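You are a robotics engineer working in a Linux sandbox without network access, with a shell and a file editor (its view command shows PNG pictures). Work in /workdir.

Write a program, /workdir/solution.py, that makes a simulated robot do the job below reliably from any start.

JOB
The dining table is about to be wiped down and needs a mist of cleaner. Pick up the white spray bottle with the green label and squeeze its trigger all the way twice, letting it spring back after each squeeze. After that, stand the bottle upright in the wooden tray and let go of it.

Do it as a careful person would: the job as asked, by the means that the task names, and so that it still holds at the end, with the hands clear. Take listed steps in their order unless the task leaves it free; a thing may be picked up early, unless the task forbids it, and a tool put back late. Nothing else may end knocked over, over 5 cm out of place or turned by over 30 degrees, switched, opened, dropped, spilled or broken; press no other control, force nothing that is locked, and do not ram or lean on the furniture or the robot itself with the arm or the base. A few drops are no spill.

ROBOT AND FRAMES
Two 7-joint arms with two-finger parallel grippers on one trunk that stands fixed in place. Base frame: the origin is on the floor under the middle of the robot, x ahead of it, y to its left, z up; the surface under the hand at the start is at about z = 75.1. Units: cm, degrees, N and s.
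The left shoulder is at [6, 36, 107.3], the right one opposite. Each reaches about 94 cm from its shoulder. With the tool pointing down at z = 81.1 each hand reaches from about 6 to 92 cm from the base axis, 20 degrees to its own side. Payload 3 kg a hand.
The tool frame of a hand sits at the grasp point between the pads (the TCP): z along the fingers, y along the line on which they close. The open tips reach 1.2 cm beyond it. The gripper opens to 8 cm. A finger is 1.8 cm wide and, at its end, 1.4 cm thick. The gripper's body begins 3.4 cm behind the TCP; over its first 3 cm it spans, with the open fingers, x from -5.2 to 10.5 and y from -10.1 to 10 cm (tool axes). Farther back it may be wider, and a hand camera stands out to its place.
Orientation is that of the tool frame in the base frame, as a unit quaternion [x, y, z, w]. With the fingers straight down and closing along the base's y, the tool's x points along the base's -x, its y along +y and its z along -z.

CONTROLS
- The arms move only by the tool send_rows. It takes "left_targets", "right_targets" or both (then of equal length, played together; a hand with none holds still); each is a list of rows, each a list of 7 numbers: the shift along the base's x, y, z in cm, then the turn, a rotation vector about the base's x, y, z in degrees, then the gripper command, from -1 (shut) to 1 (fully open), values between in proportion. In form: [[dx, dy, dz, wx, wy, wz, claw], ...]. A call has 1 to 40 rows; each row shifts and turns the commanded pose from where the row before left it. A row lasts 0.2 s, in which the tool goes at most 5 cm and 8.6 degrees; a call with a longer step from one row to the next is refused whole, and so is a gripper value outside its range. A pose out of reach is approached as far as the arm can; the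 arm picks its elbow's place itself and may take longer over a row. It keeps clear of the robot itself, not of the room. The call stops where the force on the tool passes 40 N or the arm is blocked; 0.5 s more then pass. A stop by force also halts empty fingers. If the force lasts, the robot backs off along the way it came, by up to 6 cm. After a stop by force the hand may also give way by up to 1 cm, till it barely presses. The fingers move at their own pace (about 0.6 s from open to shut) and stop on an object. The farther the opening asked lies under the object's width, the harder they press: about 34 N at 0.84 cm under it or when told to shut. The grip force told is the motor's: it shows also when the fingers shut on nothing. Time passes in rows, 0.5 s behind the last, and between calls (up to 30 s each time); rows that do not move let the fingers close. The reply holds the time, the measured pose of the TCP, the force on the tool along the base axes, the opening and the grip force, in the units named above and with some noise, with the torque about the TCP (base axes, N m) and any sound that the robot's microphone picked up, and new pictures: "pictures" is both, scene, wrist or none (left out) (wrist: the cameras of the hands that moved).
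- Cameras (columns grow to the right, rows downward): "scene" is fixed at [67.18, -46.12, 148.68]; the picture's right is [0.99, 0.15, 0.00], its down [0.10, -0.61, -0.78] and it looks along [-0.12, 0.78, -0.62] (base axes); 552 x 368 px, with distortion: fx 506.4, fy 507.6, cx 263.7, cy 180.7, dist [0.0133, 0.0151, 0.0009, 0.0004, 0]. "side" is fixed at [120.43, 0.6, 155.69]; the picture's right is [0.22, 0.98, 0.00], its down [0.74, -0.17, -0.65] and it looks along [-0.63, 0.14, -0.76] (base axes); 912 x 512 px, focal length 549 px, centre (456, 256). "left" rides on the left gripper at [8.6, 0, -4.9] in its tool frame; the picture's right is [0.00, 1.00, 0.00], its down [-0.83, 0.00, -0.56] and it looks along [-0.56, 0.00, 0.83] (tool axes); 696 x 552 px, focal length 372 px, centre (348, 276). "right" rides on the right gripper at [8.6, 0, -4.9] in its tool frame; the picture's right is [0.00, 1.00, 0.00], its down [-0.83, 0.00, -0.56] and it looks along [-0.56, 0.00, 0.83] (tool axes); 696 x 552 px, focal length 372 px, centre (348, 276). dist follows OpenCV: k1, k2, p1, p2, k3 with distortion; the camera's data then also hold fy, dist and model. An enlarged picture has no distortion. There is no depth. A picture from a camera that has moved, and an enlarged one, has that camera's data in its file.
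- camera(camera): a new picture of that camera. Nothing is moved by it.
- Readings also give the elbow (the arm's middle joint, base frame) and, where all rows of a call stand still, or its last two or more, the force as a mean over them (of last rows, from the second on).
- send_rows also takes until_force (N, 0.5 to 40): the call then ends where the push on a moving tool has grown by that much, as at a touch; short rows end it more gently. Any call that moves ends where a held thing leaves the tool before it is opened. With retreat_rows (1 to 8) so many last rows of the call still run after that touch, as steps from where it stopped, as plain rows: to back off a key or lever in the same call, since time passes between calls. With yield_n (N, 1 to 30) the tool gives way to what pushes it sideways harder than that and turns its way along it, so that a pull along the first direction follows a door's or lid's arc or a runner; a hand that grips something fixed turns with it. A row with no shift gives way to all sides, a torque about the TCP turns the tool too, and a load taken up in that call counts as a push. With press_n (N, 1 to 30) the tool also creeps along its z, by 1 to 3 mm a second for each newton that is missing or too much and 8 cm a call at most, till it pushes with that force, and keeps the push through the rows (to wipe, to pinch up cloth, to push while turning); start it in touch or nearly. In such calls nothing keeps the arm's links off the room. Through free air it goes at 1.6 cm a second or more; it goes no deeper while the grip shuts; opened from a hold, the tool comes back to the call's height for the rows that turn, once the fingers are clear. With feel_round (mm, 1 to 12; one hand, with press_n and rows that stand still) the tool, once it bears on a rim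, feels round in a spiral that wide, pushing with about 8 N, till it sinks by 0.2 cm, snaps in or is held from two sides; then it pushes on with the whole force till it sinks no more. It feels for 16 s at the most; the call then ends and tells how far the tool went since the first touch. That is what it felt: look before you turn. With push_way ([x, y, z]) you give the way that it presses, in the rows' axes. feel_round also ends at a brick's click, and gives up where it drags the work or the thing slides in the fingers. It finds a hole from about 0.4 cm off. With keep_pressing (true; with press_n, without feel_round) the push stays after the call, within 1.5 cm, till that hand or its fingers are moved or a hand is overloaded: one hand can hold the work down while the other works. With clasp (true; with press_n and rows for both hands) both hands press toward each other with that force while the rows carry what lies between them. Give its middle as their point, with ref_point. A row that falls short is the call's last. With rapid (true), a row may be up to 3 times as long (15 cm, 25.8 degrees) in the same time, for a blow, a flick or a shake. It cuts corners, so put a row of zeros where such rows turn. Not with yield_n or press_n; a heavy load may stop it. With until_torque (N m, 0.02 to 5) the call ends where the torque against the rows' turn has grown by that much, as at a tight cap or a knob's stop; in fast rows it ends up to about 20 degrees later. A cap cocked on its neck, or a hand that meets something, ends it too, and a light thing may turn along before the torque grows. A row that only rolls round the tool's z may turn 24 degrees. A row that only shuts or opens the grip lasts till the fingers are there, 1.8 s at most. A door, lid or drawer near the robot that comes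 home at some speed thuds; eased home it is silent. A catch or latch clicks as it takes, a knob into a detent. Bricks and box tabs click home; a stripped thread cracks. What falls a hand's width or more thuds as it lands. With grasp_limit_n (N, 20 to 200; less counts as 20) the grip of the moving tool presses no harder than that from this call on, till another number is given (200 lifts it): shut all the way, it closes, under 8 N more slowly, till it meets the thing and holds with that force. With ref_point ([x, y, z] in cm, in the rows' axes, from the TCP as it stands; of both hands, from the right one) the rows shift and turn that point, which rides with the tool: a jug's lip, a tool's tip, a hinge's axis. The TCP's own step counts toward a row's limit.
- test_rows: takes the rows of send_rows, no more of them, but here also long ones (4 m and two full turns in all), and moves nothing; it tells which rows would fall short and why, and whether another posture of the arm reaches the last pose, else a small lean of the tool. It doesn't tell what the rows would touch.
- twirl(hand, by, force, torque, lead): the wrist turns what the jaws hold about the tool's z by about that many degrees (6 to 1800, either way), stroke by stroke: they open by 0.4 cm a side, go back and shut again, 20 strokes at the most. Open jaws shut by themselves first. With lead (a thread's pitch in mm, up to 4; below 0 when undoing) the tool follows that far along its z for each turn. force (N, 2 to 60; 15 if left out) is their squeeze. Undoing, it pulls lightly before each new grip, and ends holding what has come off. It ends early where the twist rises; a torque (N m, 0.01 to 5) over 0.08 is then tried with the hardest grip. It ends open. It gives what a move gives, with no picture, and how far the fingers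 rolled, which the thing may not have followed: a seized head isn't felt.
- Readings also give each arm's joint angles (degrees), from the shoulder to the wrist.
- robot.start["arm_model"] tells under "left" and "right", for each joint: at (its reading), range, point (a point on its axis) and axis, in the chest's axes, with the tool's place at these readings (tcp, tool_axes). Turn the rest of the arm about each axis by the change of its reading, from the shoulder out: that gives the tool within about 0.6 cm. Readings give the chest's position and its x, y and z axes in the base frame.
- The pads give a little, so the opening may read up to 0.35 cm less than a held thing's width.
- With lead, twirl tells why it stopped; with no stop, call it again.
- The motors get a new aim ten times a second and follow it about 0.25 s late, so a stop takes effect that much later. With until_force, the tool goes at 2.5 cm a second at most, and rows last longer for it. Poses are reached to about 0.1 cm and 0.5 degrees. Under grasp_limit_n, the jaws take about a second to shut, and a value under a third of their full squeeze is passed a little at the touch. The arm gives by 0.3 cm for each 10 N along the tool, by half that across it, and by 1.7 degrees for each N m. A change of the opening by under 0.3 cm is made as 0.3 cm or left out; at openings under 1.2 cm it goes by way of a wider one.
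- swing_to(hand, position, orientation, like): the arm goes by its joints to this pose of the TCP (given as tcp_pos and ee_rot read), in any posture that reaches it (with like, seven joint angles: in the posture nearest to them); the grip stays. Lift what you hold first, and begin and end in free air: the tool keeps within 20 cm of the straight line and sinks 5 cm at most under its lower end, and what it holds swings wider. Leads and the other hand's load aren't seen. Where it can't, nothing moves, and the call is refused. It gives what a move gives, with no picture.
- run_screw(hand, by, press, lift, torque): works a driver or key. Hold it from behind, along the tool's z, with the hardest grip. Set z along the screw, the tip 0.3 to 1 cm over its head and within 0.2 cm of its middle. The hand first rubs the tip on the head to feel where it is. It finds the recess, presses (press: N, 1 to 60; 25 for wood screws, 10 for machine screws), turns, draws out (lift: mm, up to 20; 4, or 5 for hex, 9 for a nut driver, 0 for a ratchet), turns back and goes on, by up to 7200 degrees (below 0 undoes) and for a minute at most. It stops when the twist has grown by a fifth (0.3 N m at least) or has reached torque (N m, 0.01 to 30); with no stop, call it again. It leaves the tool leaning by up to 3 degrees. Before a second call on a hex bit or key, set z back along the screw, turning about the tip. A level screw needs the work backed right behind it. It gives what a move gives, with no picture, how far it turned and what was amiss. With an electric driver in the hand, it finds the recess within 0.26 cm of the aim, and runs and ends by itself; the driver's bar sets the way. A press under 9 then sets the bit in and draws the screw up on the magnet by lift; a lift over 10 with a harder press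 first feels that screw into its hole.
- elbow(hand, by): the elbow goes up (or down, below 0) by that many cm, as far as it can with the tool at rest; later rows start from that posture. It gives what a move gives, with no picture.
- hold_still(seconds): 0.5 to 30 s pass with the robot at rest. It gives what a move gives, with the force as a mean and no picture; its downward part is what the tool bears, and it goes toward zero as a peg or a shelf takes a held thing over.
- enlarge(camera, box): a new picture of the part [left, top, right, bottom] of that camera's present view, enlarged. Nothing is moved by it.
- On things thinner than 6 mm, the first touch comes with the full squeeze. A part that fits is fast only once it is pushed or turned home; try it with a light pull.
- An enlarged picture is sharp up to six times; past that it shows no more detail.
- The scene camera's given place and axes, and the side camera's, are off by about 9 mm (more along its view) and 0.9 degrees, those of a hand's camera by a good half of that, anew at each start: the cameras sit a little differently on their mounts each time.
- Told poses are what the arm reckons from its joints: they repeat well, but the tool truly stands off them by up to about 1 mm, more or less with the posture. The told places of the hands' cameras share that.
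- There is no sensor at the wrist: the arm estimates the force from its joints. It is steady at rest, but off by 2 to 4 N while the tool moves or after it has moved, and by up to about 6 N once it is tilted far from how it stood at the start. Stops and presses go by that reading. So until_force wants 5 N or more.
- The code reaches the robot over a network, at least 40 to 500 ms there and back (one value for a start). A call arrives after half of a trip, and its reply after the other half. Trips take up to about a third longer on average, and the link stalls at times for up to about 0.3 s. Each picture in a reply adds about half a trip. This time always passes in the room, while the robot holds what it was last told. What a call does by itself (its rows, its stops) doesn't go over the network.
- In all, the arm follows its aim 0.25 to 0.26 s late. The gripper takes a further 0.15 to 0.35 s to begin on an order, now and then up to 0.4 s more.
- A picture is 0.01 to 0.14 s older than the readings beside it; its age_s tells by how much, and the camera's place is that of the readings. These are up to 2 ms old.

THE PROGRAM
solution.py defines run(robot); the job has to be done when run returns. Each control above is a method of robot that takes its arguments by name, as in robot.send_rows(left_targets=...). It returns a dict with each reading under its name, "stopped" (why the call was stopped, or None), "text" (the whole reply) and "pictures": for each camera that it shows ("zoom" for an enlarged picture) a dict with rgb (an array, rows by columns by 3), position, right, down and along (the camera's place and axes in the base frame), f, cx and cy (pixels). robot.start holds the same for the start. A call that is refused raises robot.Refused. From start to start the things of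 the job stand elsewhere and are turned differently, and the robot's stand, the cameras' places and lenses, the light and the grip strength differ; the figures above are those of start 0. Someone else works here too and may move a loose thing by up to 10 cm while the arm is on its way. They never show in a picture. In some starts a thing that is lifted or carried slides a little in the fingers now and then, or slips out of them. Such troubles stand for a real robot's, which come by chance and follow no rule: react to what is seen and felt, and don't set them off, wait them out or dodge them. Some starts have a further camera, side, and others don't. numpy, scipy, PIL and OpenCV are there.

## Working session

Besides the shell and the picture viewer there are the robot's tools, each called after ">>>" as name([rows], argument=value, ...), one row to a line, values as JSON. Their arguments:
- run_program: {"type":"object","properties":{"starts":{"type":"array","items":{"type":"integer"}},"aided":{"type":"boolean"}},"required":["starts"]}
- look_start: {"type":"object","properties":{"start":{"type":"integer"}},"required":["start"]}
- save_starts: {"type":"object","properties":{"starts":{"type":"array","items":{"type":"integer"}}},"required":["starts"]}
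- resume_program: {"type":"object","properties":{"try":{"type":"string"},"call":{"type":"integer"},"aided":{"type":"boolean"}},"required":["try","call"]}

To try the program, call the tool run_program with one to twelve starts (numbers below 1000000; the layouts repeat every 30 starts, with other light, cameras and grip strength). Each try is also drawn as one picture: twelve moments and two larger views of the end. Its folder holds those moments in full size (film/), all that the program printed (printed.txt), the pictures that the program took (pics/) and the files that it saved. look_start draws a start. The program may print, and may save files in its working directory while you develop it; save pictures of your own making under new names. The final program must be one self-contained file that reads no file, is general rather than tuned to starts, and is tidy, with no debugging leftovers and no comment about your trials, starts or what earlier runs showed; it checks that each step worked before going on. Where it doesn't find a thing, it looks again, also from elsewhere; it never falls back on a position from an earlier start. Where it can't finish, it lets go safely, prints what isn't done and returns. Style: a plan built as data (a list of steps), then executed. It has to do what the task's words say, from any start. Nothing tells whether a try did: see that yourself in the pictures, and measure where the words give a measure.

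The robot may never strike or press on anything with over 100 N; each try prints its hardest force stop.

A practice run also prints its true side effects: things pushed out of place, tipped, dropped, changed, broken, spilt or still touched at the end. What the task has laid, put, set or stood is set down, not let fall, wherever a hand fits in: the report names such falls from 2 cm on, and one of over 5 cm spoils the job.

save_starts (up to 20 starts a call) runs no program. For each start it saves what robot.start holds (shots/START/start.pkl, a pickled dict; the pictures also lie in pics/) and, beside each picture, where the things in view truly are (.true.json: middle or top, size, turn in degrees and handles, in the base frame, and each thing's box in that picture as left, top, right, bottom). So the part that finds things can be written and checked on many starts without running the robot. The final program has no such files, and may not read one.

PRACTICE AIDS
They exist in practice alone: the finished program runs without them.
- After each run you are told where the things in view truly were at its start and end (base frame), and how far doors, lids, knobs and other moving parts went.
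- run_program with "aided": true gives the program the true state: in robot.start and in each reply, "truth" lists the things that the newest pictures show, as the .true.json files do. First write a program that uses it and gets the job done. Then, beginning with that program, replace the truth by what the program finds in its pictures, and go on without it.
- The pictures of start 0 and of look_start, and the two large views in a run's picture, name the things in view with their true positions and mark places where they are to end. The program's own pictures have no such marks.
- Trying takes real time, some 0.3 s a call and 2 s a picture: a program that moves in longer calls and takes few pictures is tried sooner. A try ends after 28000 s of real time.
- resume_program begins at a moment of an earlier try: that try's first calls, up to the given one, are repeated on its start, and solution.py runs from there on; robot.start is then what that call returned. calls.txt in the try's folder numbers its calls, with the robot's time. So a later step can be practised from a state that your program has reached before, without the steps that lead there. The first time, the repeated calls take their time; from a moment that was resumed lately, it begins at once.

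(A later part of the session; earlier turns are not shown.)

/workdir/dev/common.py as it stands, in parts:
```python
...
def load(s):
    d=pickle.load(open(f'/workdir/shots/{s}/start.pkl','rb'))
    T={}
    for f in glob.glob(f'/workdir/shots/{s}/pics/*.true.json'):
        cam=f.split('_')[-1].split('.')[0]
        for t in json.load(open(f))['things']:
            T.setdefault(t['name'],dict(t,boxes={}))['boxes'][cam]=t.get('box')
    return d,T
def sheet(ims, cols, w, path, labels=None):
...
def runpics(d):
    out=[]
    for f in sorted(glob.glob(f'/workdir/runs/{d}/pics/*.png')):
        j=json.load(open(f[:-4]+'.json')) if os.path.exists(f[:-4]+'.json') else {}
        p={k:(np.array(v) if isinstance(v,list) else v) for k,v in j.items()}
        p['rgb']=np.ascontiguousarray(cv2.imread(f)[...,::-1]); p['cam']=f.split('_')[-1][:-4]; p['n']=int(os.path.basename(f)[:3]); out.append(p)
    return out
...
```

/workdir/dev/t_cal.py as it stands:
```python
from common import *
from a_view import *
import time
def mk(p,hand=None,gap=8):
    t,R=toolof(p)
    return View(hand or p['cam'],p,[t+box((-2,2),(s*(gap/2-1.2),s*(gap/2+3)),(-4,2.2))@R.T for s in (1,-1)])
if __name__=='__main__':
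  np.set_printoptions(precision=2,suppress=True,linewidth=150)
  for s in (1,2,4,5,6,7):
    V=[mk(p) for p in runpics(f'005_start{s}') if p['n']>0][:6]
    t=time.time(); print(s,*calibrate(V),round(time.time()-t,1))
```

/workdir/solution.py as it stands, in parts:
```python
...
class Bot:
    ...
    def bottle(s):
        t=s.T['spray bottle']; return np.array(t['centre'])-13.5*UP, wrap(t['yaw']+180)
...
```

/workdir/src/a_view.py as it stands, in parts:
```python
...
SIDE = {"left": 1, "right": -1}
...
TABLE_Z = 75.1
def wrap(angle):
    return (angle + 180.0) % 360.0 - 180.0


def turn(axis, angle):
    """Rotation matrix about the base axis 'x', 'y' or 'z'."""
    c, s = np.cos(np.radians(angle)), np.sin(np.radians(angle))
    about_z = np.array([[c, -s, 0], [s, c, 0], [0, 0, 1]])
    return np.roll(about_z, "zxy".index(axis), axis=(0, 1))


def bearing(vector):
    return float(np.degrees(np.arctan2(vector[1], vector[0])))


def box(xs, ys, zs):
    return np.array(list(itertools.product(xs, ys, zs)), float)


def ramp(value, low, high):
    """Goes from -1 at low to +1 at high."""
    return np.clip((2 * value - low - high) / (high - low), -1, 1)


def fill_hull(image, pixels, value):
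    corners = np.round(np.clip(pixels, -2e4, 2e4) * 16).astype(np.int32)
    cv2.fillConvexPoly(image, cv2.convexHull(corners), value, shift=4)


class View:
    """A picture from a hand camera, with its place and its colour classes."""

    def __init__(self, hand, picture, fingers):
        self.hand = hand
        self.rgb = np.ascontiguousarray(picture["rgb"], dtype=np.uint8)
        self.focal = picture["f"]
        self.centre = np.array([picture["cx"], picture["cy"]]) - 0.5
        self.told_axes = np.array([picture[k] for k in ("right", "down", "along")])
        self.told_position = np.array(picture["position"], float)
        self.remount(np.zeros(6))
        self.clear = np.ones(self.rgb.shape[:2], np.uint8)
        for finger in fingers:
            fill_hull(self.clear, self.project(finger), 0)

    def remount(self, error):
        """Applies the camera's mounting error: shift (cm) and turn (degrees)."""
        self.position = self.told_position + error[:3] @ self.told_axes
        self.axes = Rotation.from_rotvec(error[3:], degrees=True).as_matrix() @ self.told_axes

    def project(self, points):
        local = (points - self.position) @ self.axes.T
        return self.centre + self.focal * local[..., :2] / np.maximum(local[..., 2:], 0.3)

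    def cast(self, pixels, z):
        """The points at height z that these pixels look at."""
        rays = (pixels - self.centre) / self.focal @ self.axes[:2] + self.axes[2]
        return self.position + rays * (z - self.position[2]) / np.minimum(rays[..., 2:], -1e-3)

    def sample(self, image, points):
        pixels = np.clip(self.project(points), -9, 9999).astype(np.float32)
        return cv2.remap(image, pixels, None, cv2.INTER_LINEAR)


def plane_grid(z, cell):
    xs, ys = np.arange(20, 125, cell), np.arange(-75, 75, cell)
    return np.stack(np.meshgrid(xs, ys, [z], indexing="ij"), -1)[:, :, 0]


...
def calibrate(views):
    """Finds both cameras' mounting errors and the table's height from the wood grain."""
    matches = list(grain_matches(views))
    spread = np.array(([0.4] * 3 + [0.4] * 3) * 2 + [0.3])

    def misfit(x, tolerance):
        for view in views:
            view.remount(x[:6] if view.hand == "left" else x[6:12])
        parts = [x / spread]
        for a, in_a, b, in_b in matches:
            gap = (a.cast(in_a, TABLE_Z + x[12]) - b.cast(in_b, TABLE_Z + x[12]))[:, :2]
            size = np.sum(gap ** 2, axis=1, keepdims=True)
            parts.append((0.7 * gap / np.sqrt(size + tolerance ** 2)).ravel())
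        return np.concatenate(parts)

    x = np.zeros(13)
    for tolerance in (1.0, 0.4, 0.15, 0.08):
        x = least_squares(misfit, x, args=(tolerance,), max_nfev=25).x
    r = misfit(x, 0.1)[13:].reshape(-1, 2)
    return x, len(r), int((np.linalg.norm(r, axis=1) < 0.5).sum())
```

```bash
cd /workdir/src; cat > b_bottle.py <<'E'
from a_view import *


def loft(sections, power=2.0):
    """Points on a stack of oval sections, each given as (height, half length, half width)."""
    t = np.linspace(0, 2 * np.pi, 20, endpoint=False)
    c, s = (np.sign(v) * np.abs(v) ** (2 / power) for v in (np.cos(t), np.sin(t)))
    return np.vstack([np.c_[a * c, b * s, np.full_like(t, z)] for z, a, b in sections])


def slab(outline, half_width):
    return np.array([(x, y, z) for x, z in outline for y in (-half_width, half_width)])


# The bottle as convex parts: origin in the middle of its foot, x along the nozzle, z up.
WHITE, GREEN, LABEL = 1, 2, 3
BOTTLE_PARTS = [
    (LABEL, loft([(0, 4.7, 2.5), (0.7, 5.15, 2.85), (8, 5.2, 2.9)], 2.6)),
    (WHITE, loft([(8, 5.2, 2.9), (10.3, 5.15, 2.85), (12, 4.8, 2.75), (14, 3.75, 2.35), (16.5, 2.25, 1.7)], 2.5)),
    (WHITE, loft([(16.5, 2.25, 1.7), (18.2, 1.35, 1.3)])),
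    (WHITE, loft([(18.2, 1.3, 1.3), (20.9, 1.3, 1.3)])),
    (GREEN, loft([(20.9, 1.55, 1.55), (22.7, 1.55, 1.55)])),
    (GREEN, loft([(22.7, 1.03, 1.03), (23.9, 1.03, 1.03)])),
    (WHITE, slab([(-3.8, 23.0), (-3.2, 22.6), (-1.5, 23.7), (-3.0, 25.6)], 1.2)),
    (WHITE, slab([(-1.5, 23.7), (1.3, 23.9), (4.2, 24.9), (4.2, 26.85), (-2.2, 26.55), (-3.0, 25.6)], 1.2)),
    (GREEN, slab([(4.25, 25.2), (5.5, 25.2), (5.5, 26.65), (4.25, 26.65)], 0.72)),
    (GREEN, slab([(3.1, 24.45), (3.85, 24.7), (4.5, 22.0), (3.9, 22.0)], 0.7)),
    (GREEN, slab([(3.9, 22.0), (4.5, 22.0), (4.25, 20.2), (3.8, 20.2)], 0.7)),
]
BOTTLE_POINTS = np.vstack([points for _, points in BOTTLE_PARTS])
PART_SPLITS = np.cumsum([len(points) for _, points in BOTTLE_PARTS])[:-1]
PART_MIDDLES = np.array([points.mean(0) for _, points in BOTTLE_PARTS])


def standing(x, y, z, heading):
    return np.array([x, y, z]), turn("z", heading)


def draw_bottle(view, place, axes):
    """The colour class that the bottle would give each pixel: (classes, their window in the picture)."""
    points = place + BOTTLE_POINTS @ axes.T
    pixels = view.project(points)
    low = np.maximum(pixels.min(0), 0).astype(int)
    high = np.minimum(pixels.max(0) + 2, view.clear.shape[::-1]).astype(int)
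    size = np.maximum(high - low, 0)
    classes = np.zeros(size[::-1], np.uint8)
    if classes.size:
        eye = (view.position - place) @ axes
        parts = np.split(pixels - low, PART_SPLITS)
        for i in np.argsort(-np.linalg.norm(PART_MIDDLES - eye, axis=1)):
            fill_hull(classes, parts[i], BOTTLE_PARTS[i][0])
    return classes, (slice(low[1], low[1] + size[1]), slice(low[0], low[0] + size[0]))
E
cd ../dev; cat > t_over.py <<'E'
from t_cal import *
from b_bottle import *
import re
def runviews(d):
    P=[p for p in runpics(d) if p['n']>0]
    L=[l for l in open(f'/workdir/runs/{d}/printed.txt') if l.startswith('PIC')]
    V=[]
    for p,l in zip(P,L):
        if p['cam'] not in SIDE: continue
        v=mk(p,gap=2.4 if 'over' in l and 'hover' not in l else 8); v.tag=l.split()[2]; v.truth=eval(l.split(' ',3)[3]); V.append(v)
    x=calibrate(V[:6])[0]
    for v in V: v.remount(x[:6] if v.hand=='left' else x[6:12])
    return V
def overlay(v,place,axes,crop=True,k=3):
    c,w=draw_bottle(v,place,axes); full=np.zeros(v.clear.shape,np.uint8); full[w]=c
    im=cv2.resize(v.rgb,None,fx=k,fy=k,interpolation=cv2.INTER_CUBIC); F=cv2.resize(full,None,fx=k,fy=k,interpolation=cv2.INTER_NEAREST)
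    e=cv2.morphologyEx(F,cv2.MORPH_GRADIENT,np.ones((2,2),np.uint8))>0; im[e]=(255,0,255)
    if crop and c.size:
        cy,cx=(w[0].start+w[0].stop)//2,(w[1].start+w[1].stop)//2; r=max(c.shape)//2+8
        im=cv2.copyMakeBorder(im,r*k,r*k,r*k,r*k,0)[cy*k:(cy+2*r)*k,cx*k:(cx+2*r)*k]
    return im
if __name__=='__main__':
  ims=[];lab=[]
  for s in (1,2,7):
    for v in runviews(f'005_start{s}'):
        if (v.tag,v.hand) in (('survey2','right'),('survey1','right'),('hover','left'),('side','right')):
            c,yaw=v.truth[0][:2]
            ims.append(overlay(v,*standing(c[0],c[1],c[2]-13.5,yaw+180))); lab.append(f'{s} {v.tag}')
  sheet(ims,4,480,'/tmp/a.png',lab)
E
python3 t_over.py
```

```text
(no output)
```

View /tmp/a.png

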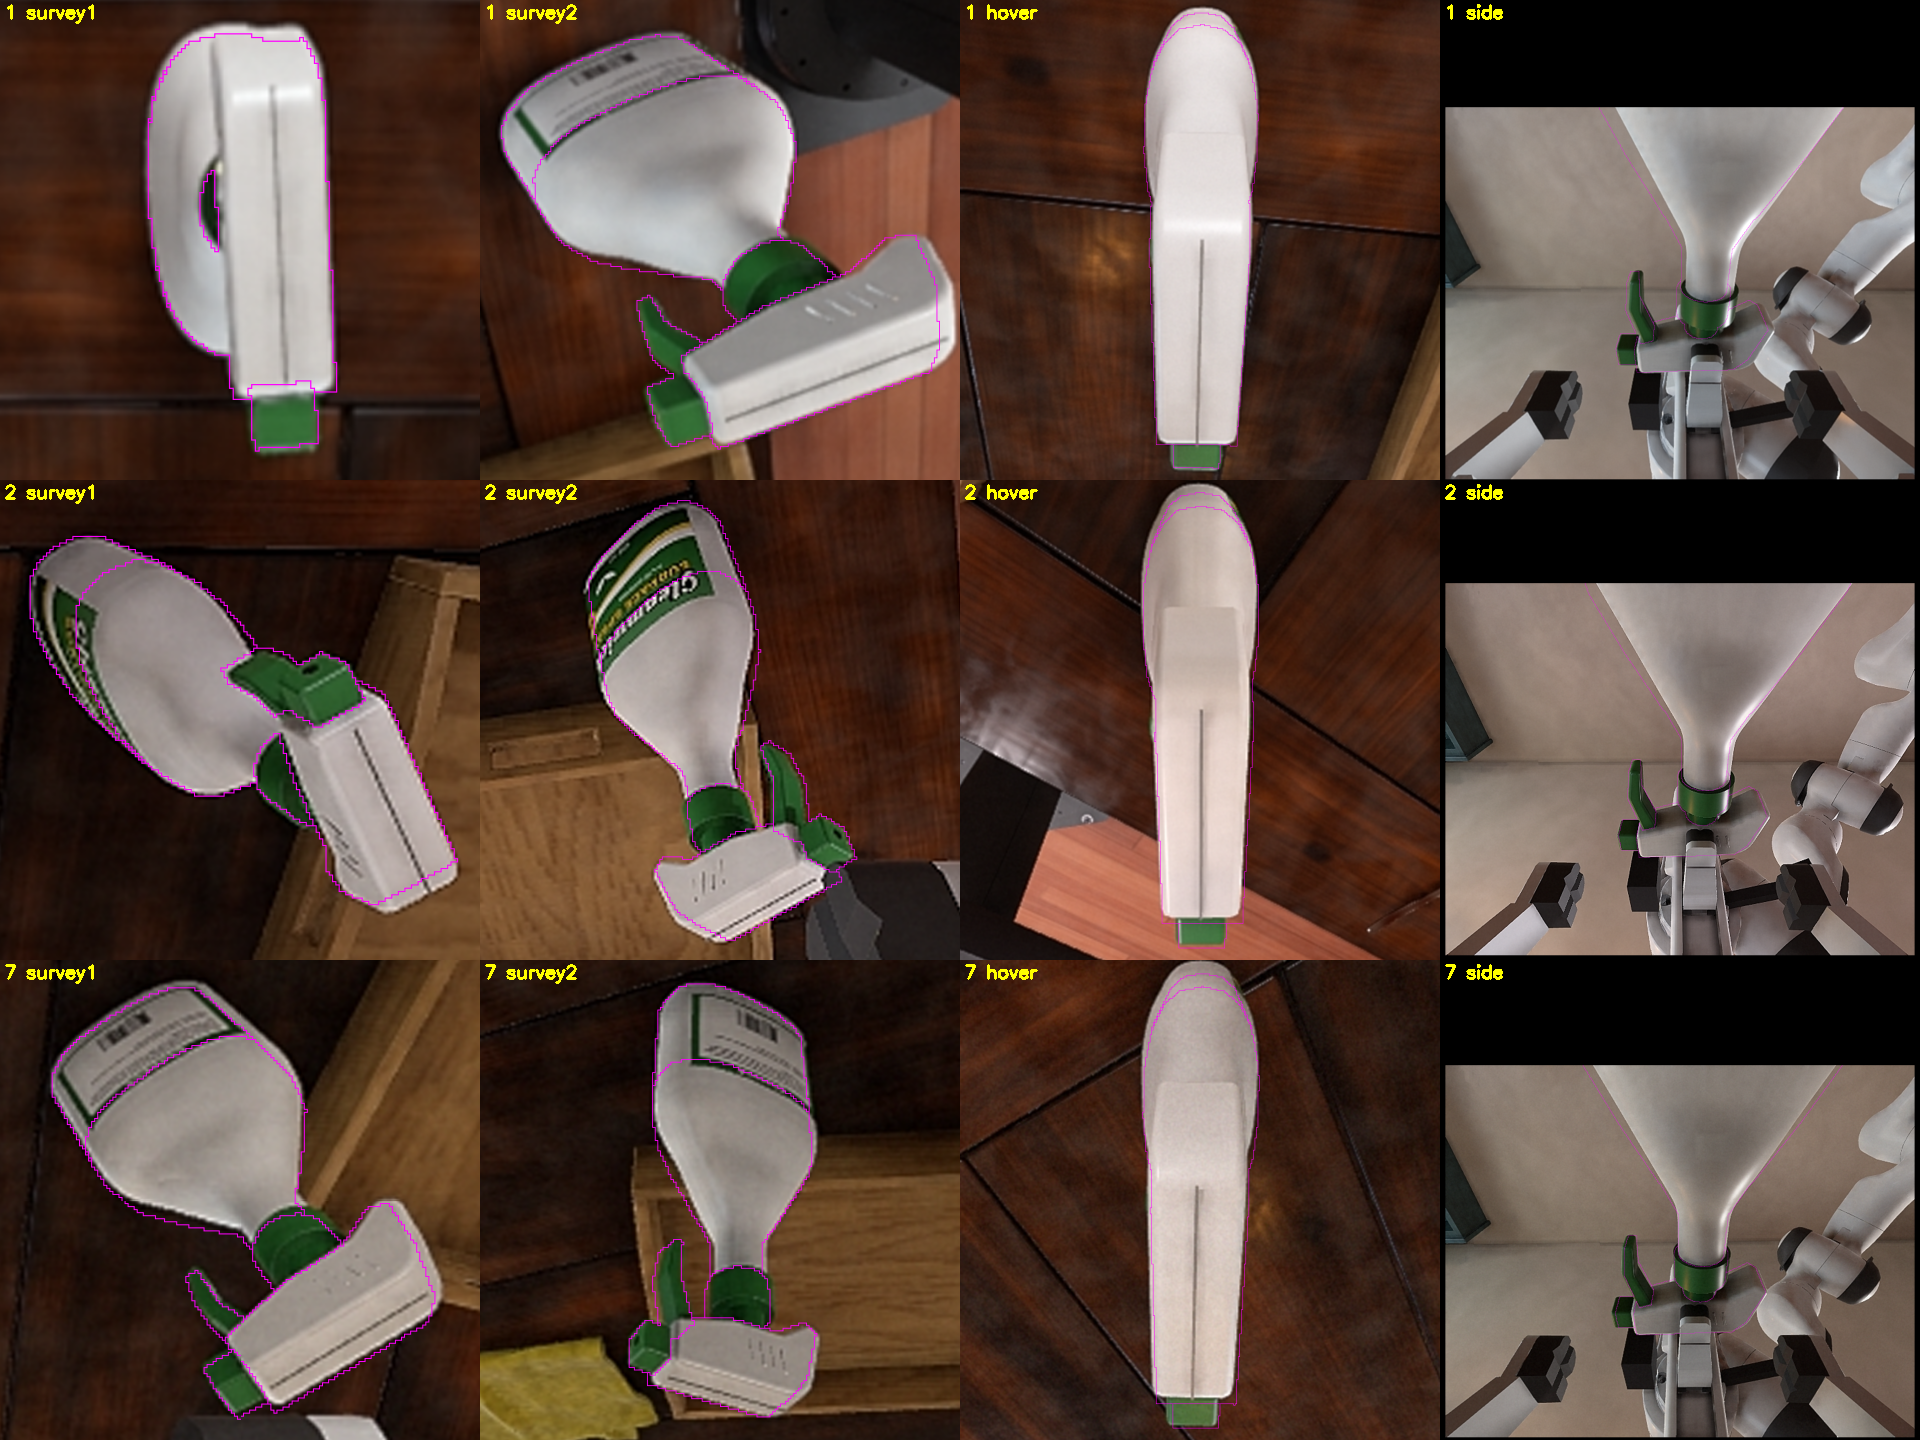

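```bash
cd /workdir/dev; cat > t_col.py <<'E'
from t_over import *
np.set_printoptions(precision=2,suppress=True,linewidth=170)
S={k:[] for k in ('white','green','tray','table','floor','cloth')}
def feat(px):
    px=px.astype(np.float32); r,g,b=px.T; mx=px.max(1); mn=px.min(1)
    hue=np.degrees(np.arctan2(np.sqrt(3)*(g-b),2*r-g-b))
    return np.array([hue,(mx-mn)/(mx+5),mx,(g-np.maximum(r,b))/(g+15)])
for s in range(40):
    d,T=load(s)
    for h in SIDE:
        v=mk(d['pictures'][h],h); b=T['spray bottle']; t=T['wooden tray']
        im=cv2.GaussianBlur(v.rgb,None,1.0)
        c,w=draw_bottle(v,*standing(*b['centre'][:2],75.1,b['yaw']+180)); full=np.zeros(v.clear.shape,np.uint8); full[w]=c
        er=lambda m,k: cv2.erode(m.astype(np.uint8),np.ones((k,k),np.uint8))>0
        free=er(full==0,41)&(v.clear>0)
        def poly(P): m=np.zeros_like(full); fill_hull(m,v.project(P),1); return m>0
        tr=lambda a,b_,z: poly(np.array([*t['centre'][:2],75.1])+box((-a,a),(-b_,b_),(0,z))@turn('z',t['yaw']).T)
        F=feat(im.reshape(-1,3)).reshape(4,*full.shape)
        M={'white':er(full==1,25)&(v.clear>0)&(F[3]<0.08),'green':(full==2)&er(F[3]>0.03,5),'tray':tr(21,13.5,1)&free,'table':poly(box((52,95),(-30,55),(75,75)))&~tr(26,18,7)&free,'floor':poly(box((15,32),(-40,55),(75,75)))&free,
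           'cloth':poly(box((92,125),(0,55),(75,75)))&~tr(26,18,7)&free&er((F[0]>40)&(F[1]>0.4)&(F[2]>60),5)}
        for k,m in M.items():
            if m.sum()>150: S[k].append(np.percentile(F[:,m],[10,50,90],axis=1).T)
for k,a in S.items():
    a=np.array(a); print(k,len(a))
    for i,n in enumerate(('hue','sat','val','grn')): print('  ',n,'p10',np.percentile(a[:,i,0],[0,10,50]),'med',np.percentile(a[:,i,1],[0,50,100]),'p90',np.percentile(a[:,i,2],[50,90,100]))
E
python3 t_col.py
```

```text
white 56
   hue p10 [-150.     -2.91   24.44] med [-60.   27.8  84.5] p90 [ 31.38  55.53 150.  ]
   sat p10 [0.01 0.02 0.07] med [0.01 0.1  0.19] p90 [0.12 0.19 0.23]
   val p10 [ 94. 132. 168.] med [116. 195. 239.] p90 [208. 239. 255.]
   grn p10 [-0.16 -0.11 -0.06] med [-0.12 -0.05  0.01] p90 [-0.04 -0.    0.05]
green 38
   hue p10 [ 83.9  101.42 110.14] med [103.9  115.78 122.42] p90 [118.17 124.9  126.12]
   sat p10 [0.27 0.43 0.49] med [0.49 0.55 0.6 ] p90 [0.6  0.61 0.64]
   val p10 [26.  40.  58.5] med [ 41.  82. 122.] p90 [101.5 121.6 133. ]
   grn p10 [0.17 0.26 0.37] med [0.32 0.44 0.49] p90 [0.49 0.51 0.52]
tray 80
   hue p10 [22.9  26.24 27.89] med [25.42 29.56 33.39] p90 [30.83 32.68 34.72]
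   sat p10 [0.48 0.53 0.57] med [0.51 0.6  0.68] p90 [0.65 0.68 0.71]
   val p10 [64.  77.9 94. ] med [ 90. 128. 162.] p90 [141.  163.1 174. ]
   grn p10 [-0.61 -0.51 -0.44] med [-0.54 -0.39 -0.28] p90 [-0.36 -0.31 -0.25]
table 80
   hue p10 [-3.96  9.48 14.7 ] med [12.73 17.44 20.03] p90 [19.47 21.8  22.95]
   sat p10 [0.15 0.32 0.48] med [0.33 0.65 0.75] p90 [0.75 0.79 0.82]
   val p10 [23.  29.  37.5] med [35. 59. 79.] p90 [ 78.   92.1 103. ]
   grn p10 [-1.02 -0.93 -0.83] med [-0.85 -0.62 -0.27] p90 [-0.39 -0.28 -0.15]
floor 2
   hue p10 [10.64 10.89 11.88] med [12.22 13.54 14.87] p90 [15.32 16.46 16.74]
   sat p10 [0.55 0.55 0.58] med [0.61 0.63 0.65] p90 [0.66 0.68 0.68]
   val p10 [67.  68.3 73.5] med [73.  82.5 92. ] p90 [138.5 146.9 149. ]
   grn p10 [-0.85 -0.84 -0.82] med [-0.77 -0.75 -0.72] p90 [-0.65 -0.64 -0.64]
cloth 55
   hue p10 [42.3 43.9 45.8] med [43.5  46.86 52.5 ] p90 [47.65 50.31 53.41]
   sat p10 [0.51 0.55 0.6 ] med [0.59 0.65 0.72] p90 [0.73 0.77 0.8 ]
   val p10 [ 92. 116. 137.] med [106. 154. 193.] p90 [167.  188.8 203. ]
   grn p10 [-0.26 -0.24 -0.2 ] med [-0.23 -0.17 -0.09] p90 [-0.15 -0.12 -0.08]
```

```bash
cd /workdir/src; python3 - <<'E'
s=open('a_view.py').read()
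s=s.replace('''            fill_hull(self.clear, self.project(finger), 0)
''','''            fill_hull(self.clear, self.project(finger), 0)
        self.white, self.green, self.label, self.tan = (
            (evidence * self.clear).astype(np.float32) for evidence in colour_evidence(self.rgb))
''')
s=s.replace('''class View:''','''def colour_evidence(rgb):
    """How much each pixel (-1 to 1) looks like the bottle's white, its green, its label, and the tray."""
    def hsv(blur):
        r, g, b = cv2.split(cv2.GaussianBlur(rgb.astype(np.float32), None, blur))
        value = np.maximum(np.maximum(r, g), b)
        saturation = (value - np.minimum(np.minimum(r, g), b)) / (value + 5)
        return np.degrees(np.arctan2(1.732 * (g - b), 2 * r - g - b)), saturation, value

    hue, saturation, value = hsv(0.8)
    white = np.minimum(-ramp(saturation, 0.22, 0.38), ramp(value, 65, 115))
    green = np.minimum(-ramp(np.abs(hue - 115), 40, 65), ramp(saturation * value / (value + 10), 0.12, 0.26))
    label = np.maximum(np.maximum(white, green), np.minimum(ramp(hue, 30, 45), 0))
    hue, saturation, value = hsv(2.0)
    tan = np.minimum(np.minimum(ramp(hue, 20, 25), -ramp(hue, 37, 42)), ramp(value, 40, 75))
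    return white, green, label, tan * np.clip(ramp(saturation, -0.05, 0.45), 0, 1)


def climb(score, steps, rounds):
    """Pattern search from zero for the highest score; steps of 0 stay fixed."""
    x = np.zeros(len(steps))
    best = score(x)
    moves = np.diag(steps)[np.flatnonzero(steps)]
    slants = [(a + sign * b) * 0.7 for a, b in itertools.combinations(moves, 2) for sign in (1, -1)]
    for scale in 0.5 ** np.arange(rounds):
        for _ in range(12):
            before = best
            for move, sign in itertools.product([*moves, *slants], (scale, -scale)):
                trial = score(x + sign * move)
                if trial > best:
                    best, x = trial, x + sign * move
            if best <= before:
                break
    return x


class View:''')
s=s.replace('''    r = misfit(x, 0.1)[13:].reshape(-1, 2)
    return x, len(r), int((np.linalg.norm(r, axis=1) < 0.5).sum())
''','''    agree = np.linalg.norm(misfit(x, 0.1)[13:].reshape(-1, 2), axis=1) < 0.5
    if agree.sum() < 100:
        return None
    spots = np.vstack([a.cast(in_a, TABLE_Z + x[12]) for a, in_a, _, _ in matches])[agree]
    return {"left": x[:6], "right": x[6:12]}, TABLE_Z + x[12], np.percentile(spots[:, 0], 2)
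''').replace('''"""Finds both cameras' mounting errors and the table's height from the wood grain."""''','''"""From the wood grain: both cameras' mounting errors, the table's height and the x of its near edge."""''')
open('a_view.py','w').write(s)
E
cat > b_bottle.py <<'E'
from a_view import *
from dataclasses import dataclass, replace
# ---------------------------------------------------------------- the bottle and the tray


def loft(sections, power=2.0):
    """Points on a stack of oval sections, each given as (height, half length, half width)."""
    t = np.linspace(0, 2 * np.pi, 20, endpoint=False)
    c, s = (np.sign(v) * np.abs(v) ** (2 / power) for v in (np.cos(t), np.sin(t)))
    return np.vstack([np.c_[a * c, b * s, np.full_like(t, z)] for z, a, b in sections])


def slab(outline, half_width):
    return np.array([(x, y, z) for x, z in outline for y in (-half_width, half_width)])


# The bottle as convex parts: origin in the middle of its foot, x along the nozzle, z up.
WHITE, GREEN, LABEL = 1, 2, 3
TRIGGER_PARTS = [
    (GREEN, slab([(3.1, 24.45), (3.85, 24.7), (4.55, 22.0), (3.92, 22.0)], 0.68)),
    (GREEN, slab([(3.92, 22.0), (4.55, 22.0), (4.28, 20.25), (3.82, 20.25)], 0.68)),
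]
BOTTLE_PARTS = [
    (LABEL, loft([(0, 4.6, 2.45), (0.7, 5.1, 2.85), (8, 5.15, 2.88)], 2.6)),
    (WHITE, loft([(8, 5.15, 2.88), (10.3, 5.1, 2.82), (12, 4.7, 2.7), (14, 3.65, 2.27), (16.5, 2.15, 1.62)], 2.4)),
    (WHITE, loft([(16.5, 2.15, 1.62), (18.2, 1.35, 1.3)])),
    (WHITE, loft([(18.2, 1.3, 1.3), (20.9, 1.3, 1.3)])),
    (GREEN, loft([(20.9, 1.55, 1.55), (22.7, 1.55, 1.55)])),
    (GREEN, loft([(22.7, 1.03, 1.03), (23.8, 1.03, 1.03)])),
    (WHITE, slab([(-3.8, 23.0), (-3.2, 22.6), (-1.6, 23.7), (-3.15, 25.7)], 1.2)),
    (WHITE, slab([(-1.6, 23.8), (1.3, 23.9), (4.28, 24.9), (4.28, 26.85), (-2.5, 26.55), (-3.15, 25.7)], 1.18)),
    (GREEN, slab([(4.3, 25.2), (5.58, 25.2), (5.58, 26.65), (4.3, 26.65)], 0.72)),
    *TRIGGER_PARTS,
]
BOTTLE_POINTS = np.vstack([points for _, points in BOTTLE_PARTS])
PART_SPLITS = np.cumsum([len(points) for _, points in BOTTLE_PARTS])[:-1]
PART_BOUNDS = np.array([(points.min(0), points.max(0)) for _, points in BOTTLE_PARTS])
TRIGGER_POINTS = slice(PART_SPLITS[-len(TRIGGER_PARTS)], None)
TRIGGER_PIVOT = np.array([3.25, 0, 24.8])
COLLAR = np.array([0, 0, 21.8])
GREEN_MIDDLES = np.array([COLLAR, (5.0, 0, 25.9), (0, 0, 5.0)])
FOOTPRINT = loft([(0, 5.2, 2.9)], 2.6)

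TRAY_HALF = np.array([23.0, 15.5])
TRAY_WALL, TRAY_FLOOR, TRAY_TOP = 1.3, 0.9, 6.2
TRAY_POINTS = np.vstack([box((-23, 23), (-15.5, 15.5), (0, 4.6)), box((-23, 23), (-6, 6), [TRAY_TOP])])


@dataclass(frozen=True, eq=False)
class Bottle:
    foot: np.ndarray
    axes: np.ndarray
    pull: float = 0.0  # degrees by which the trigger is drawn in

    @staticmethod
    def standing(foot, heading):
        return Bottle(np.array(foot, float), turn("z", heading))

    @property
    def heading(self):
        return bearing(self.axes[:, 0])

    @property
    def tilt(self):
        return float(np.degrees(np.arccos(np.clip(self.axes[2, 2], -1, 1))))

    def point(self, local):
        return self.foot + np.asarray(local) @ self.axes.T

    def nudged(self, change):
        """Shifted along and turned about its own axes at the collar, and the trigger moved."""
        axes = self.axes @ turn("x", change[3]) @ turn("y", change[4]) @ turn("z", change[5])
        return Bottle(self.point(COLLAR + change[:3]) - axes @ COLLAR, axes, self.pull + change[6])

    def draw(self, view):
        """The colour class that the bottle would give each pixel, and that window of the picture."""
        local = BOTTLE_POINTS.copy()
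        local[TRIGGER_POINTS] = TRIGGER_PIVOT + (local[TRIGGER_POINTS] - TRIGGER_PIVOT) @ turn("y", self.pull).T
        pixels = view.project(self.point(local))
        low = np.maximum(pixels.min(0), 0).astype(int)
        size = np.maximum(np.minimum(pixels.max(0) + 2, view.clear.shape[::-1]).astype(int) - low, 0)
        classes = np.zeros(size[::-1], np.uint8)
        if classes.size:
            eye = (view.position - self.foot) @ self.axes
            distances = np.linalg.norm(np.clip(eye, PART_BOUNDS[:, 0], PART_BOUNDS[:, 1]) - eye, axis=1)
            parts = np.split(pixels - low, PART_SPLITS)
            for i in np.argsort(-distances):
                fill_hull(classes, parts[i], BOTTLE_PARTS[i][0])
        return classes, (slice(low[1], low[1] + size[1]), slice(low[0], low[0] + size[0]))

    def support(self, views):
        """For white, green and label: the summed colour evidence and the area in sight, in square cm."""
        evidence, area = np.zeros(3), np.zeros(3)
        for view in views:
            classes, window = self.draw(view)
            if not classes.size:
                continue
            classes *= view.clear[window]
            for i, image in enumerate((view.white, view.green, view.label)):
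                mask = (classes == i + 1).view(np.uint8)
                count = cv2.countNonZero(mask)
                area[i] += count
                evidence[i] += count * cv2.mean(image[window], mask)[0]
        return evidence, area

    def match(self, views):
        """How well the pictures bear this pose out: near 1 for the real bottle."""
        evidence, area = self.support(views)
        return min((evidence[0] + evidence[2]) / (area[0] + area[2] + 300), evidence[1] / (area[1] + 25) + 0.15)

    def fitted(self, views, steps, rounds=5, weights=(1, 3, 0.7)):
        return self.nudged(climb(lambda x: self.nudged(x).support(views)[0] @ weights, steps, rounds))


STANDING_STEPS = (1, 1, 0, 0, 0, 10, 0)
FALLEN_STEPS = (1, 0, 1, 0, 6, 0, 0)
FREE_STEPS = (0.5, 0.5, 0.5, 4, 4, 12, 0)


def bottle_guesses(view, z, fallen):
    """Poses that would put a green part of the bottle on one of the picture's green spots."""
    _, _, stats, middles = cv2.connectedComponentsWithStats((view.green > 0.3).astype(np.uint8))
    spots = [middles[i] for i in 1 + np.argsort(-stats[1:, 4]) if stats[i, 4] >= 15]
    kept = []
    for spot in spots:
        if np.linalg.norm(view.cast(spot, z + 20) - view.position) < 90 and all(
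                np.linalg.norm(spot - other) > 12 for other in kept):
            kept.append(spot)
    for spot in kept[:8]:
        if fallen:
            for part, heading, roll in itertools.product(GREEN_MIDDLES[:2], range(0, 360, 15), (90, -90)):
                axes = turn("z", heading) @ turn("x", roll)
                yield Bottle(view.cast(spot, z + 2.9) - axes @ part, axes)
        else:
            for part, heading in itertools.product(GREEN_MIDDLES, range(0, 360, 20)):
                yield Bottle.standing(view.cast(spot, z + part[2]) - turn("z", heading) @ part, heading)


def find_bottle(views, z):
    """The bottle, standing at height z or fallen over, or None."""
    def score(bottle, seen_in):
        return bottle.support(seen_in)[0] @ (1, 3, 0.7)

    found = []
    for fallen, steps in ((False, STANDING_STEPS), (True, FALLEN_STEPS)):
        rough = []
        for view in views:
            guesses = sorted(bottle_guesses(view, z, fallen), key=lambda guess: -score(guess, [view]))
            rough += [guess.fitted([view], steps, 2) for guess in guesses[:4]]
        if not rough:
            return None
        best = max(rough, key=lambda bottle: score(bottle, views)).fitted(views, steps)
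        if not fallen and best.match(views) > 0.8:
            return best
        found.append(best.fitted(views, FREE_STEPS, 4) if fallen else best)
    best = max(found, key=lambda bottle: score(bottle, views))
    return best if best.match(views) > 0.6 else None


@dataclass(frozen=True, eq=False)
class Tray:
    middle: np.ndarray
    heading: float

    def distance(self, points):
        """How far these points lie outside the tray, seen from above; negative inside."""
        beyond = np.abs(((points - self.middle) @ turn("z", self.heading))[..., :2]) - TRAY_HALF
        return np.linalg.norm(np.maximum(beyond, 0), axis=-1) + np.minimum(beyond.max(-1), 0)

    def nudged(self, change):
        return Tray(self.middle + turn("z", self.heading) @ (change[0], change[1], 0), self.heading + change[2])

    def support(self, views):
        """The summed colour evidence within its outline, and the number of pixels there."""
        evidence = area = 0
        for view in views:
            mask = np.zeros_like(view.clear)
            fill_hull(mask, view.project(self.middle + TRAY_POINTS @ turn("z", self.heading).T), 1)
            count = cv2.countNonZero(mask)
            evidence, area = evidence + count * cv2.mean(view.tan, mask)[0], area + count
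        return evidence, area


def find_tray(views, z):
    """The tray on a table at height z, or None."""
    grid = plane_grid(z + 2.5, 1.0)
    tops = np.array([view.sample(view.tan, grid) for view in views])
    top = tops.sum(0) / np.maximum(np.abs(tops).sum(0), 1)
    offsets = box(range(-28, 29), range(-28, 29), [0]).reshape(57, 57, 3)
    fits = []
    for heading in range(0, 180, 4):
        shape = (Tray(np.zeros(3), heading).distance(offsets) < 0).astype(np.float32)
        _, cover, _, (c, r) = cv2.minMaxLoc(cv2.filter2D(top, -1, shape / shape.sum(), borderType=cv2.BORDER_CONSTANT))
        fits.append((cover, Tray(np.append(grid[r, c, :2], z), heading)))
    cover, rough = max(fits, key=lambda fit: fit[0])
    find_tray.cover = cover  # DEV
    if cover < 0.45:
        return None
    return rough.nudged(climb(lambda x: rough.nudged(x).support(views)[0], (1.5, 1.5, 3), 3))
E
cd ../dev; cat > t_find.py <<'E'
from t_cal import *
from b_bottle import *
np.set_printoptions(precision=1,suppress=True,linewidth=170)
for s in range(40):
    d,T=load(s); V=[mk(d['pictures'][h],h) for h in SIDE]; b=T['spray bottle']; t=T['wooden tray']
    t0=time.time(); B=find_bottle(V,75.1); t1=time.time(); Y=find_tray(V,75.1)
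    print(s,'None' if B is None else f"{(B.foot-b['centre'])[:2]} {wrap(B.heading-b['yaw']-180):.0f} tilt {B.tilt:.0f} m {B.match(V):.2f}",f'{t1-t0:.1f}s |','None' if Y is None else f"{(Y.middle-t['centre'])[:2]} {wrap(2*(Y.heading-t['yaw']))/2:.0f}",f'{find_tray.cover:.2f} {time.time()-t1:.1f}s')
E
python3 t_find.py
```

```text
0 [0.2 0.1] 1 tilt 0 m 0.92 0.5s | [0.6 1.1] -0 0.74 0.1s
1 [-0.4  0.1] -2 tilt 0 m 0.90 0.3s | [0.5 0.7] -0 0.79 0.1s
2 [0.8 0.4] -1 tilt 0 m 0.79 1.5s | [0.3 0.2] -0 0.88 0.1s
3 [-0.8  0.4] 1 tilt 0 m 0.91 0.5s | [-0.3  0.3] -0 0.76 0.1s
4 [-0.8  0.1] -2 tilt 0 m 0.81 0.4s | [-0.3 -0.5] -0 0.81 0.1s
5 [-0.5 -0.8] -0 tilt 0 m 0.82 0.3s | [-0.7  0.3] 0 0.95 0.1s
6 [ 0.1 -0.6] 0 tilt 0 m 0.84 0.4s | [ 0.3 -0. ] -1 0.86 0.1s
7 [-0.4 -0.1] -3 tilt 0 m 0.84 0.4s | [-0.4  0.3] -0 0.88 0.1s
8 [ 0.2 -0.5] -0 tilt 0 m 0.89 0.2s | [0.6 0.4] 0 0.86 0.1s
9 [ 0.3 -0.3] 1 tilt 0 m 0.86 0.4s | [0.6 1.7] 0 0.86 0.1s
10 [ 0.2 -0.7] -1 tilt 0 m 0.82 0.3s | [-0.7 -0.4] -1 0.79 0.1s
11 [ 0.3 -0.5] -0 tilt 0 m 0.64 1.2s | [-0.1 -0.2] -0 0.95 0.1s
12 [-0.7 -0.8] 0 tilt 0 m 0.90 0.4s | [-0.2  0.1] -0 0.96 0.1s
13 None 1.2s | [0.5 0.6] 0 0.85 0.1s
14 None 1.2s | [-0.3  0.5] 0 0.90 0.1s
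15 [-0.1  0.4] -1 tilt 0 m 0.91 0.5s | [0.3 0.2] -0 0.85 0.1s
16 [ 0.2 -0.1] 1 tilt 0 m 0.96 0.4s | [ 0.1 -0.2] 1 0.97 0.1s
17 [-0.  -1.4] 1 tilt 0 m 0.73 1.5s | [-0.2 -0.2] -0 0.82 0.1s
18 [ 0.1 -0.1] -1 tilt 0 m 0.90 0.4s | [0.3 0.5] 0 0.93 0.1s
19 None 1.1s | [0.8 0. ] -1 0.87 0.1s
20 [-0.2 -0.6] -1 tilt 0 m 0.79 1.5s | [0.  0.2] 1 0.91 0.1s
21 None 1.3s | [-0.8 -0.5] -0 0.97 0.1s
22 [ 0.7 -0.5] -2 tilt 0 m 0.78 1.0s | [0.1 0.3] -2 0.94 0.1s
23 [109.  -31.6] 29 tilt 83 m 0.70 1.3s | [0.3 0.4] 0 0.87 0.1s
24 [-0.1 -0.4] -1 tilt 0 m 0.82 0.5s | [-0.3  0.2] 1 0.91 0.1s
25 None 1.2s | [-0.2 -0.4] 1 0.95 0.1s
26 None 1.2s | [0.3 0.5] -1 0.92 0.1s
27 [-1.6 21.6] -7 tilt 60 m 0.64 1.4s | [ 0.1 -0.6] 0 0.70 0.1s
28 [-0.3 -0.1] 0 tilt 0 m 0.90 0.4s | [-0.2  0. ] 1 0.78 0.1s
29 [-0.5  0.1] -1 tilt 0 m 0.85 0.5s | [-0.1 -0.1] -1 0.97 0.1s
30 [ 0.7 -0.2] 3 tilt 0 m 0.85 0.4s | [0.2 0.4] 1 0.85 0.1s
31 [0.5 0.1] -2 tilt 0 m 0.84 0.2s | [0.5 0.6] 0 0.97 0.1s
32 [-0.2 -0.4] -1 tilt 0 m 0.77 1.6s | [ 0.6 -0.5] -1 0.93 0.1s
33 None 1.3s | [-0.1  0.2] -1 0.95 0.1s
34 [ 0.3 -0.5] -1 tilt 0 m 0.87 0.3s | [-0.2 -0.4] 1 0.83 0.1s
35 [-0.1  0.4] 4 tilt 0 m 0.90 0.4s | [-0.6  0.3] -0 0.93 0.1s
36 [-0.3  0.9] -11 tilt 0 m 0.83 0.5s | [-0.2  0.9] 0 0.89 0.1s
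37 None 1.6s | [0.2 0.4] 1 0.94 0.1s
38 [-0.  -0.1] -0 tilt 0 m 0.94 0.4s | [0.4 0.5] 1 0.81 0.1s
39 [ 1.  -0.7] 1 tilt 0 m 0.94 0.5s | [-0.1 -0.6] 2 0.86 0.1s
```

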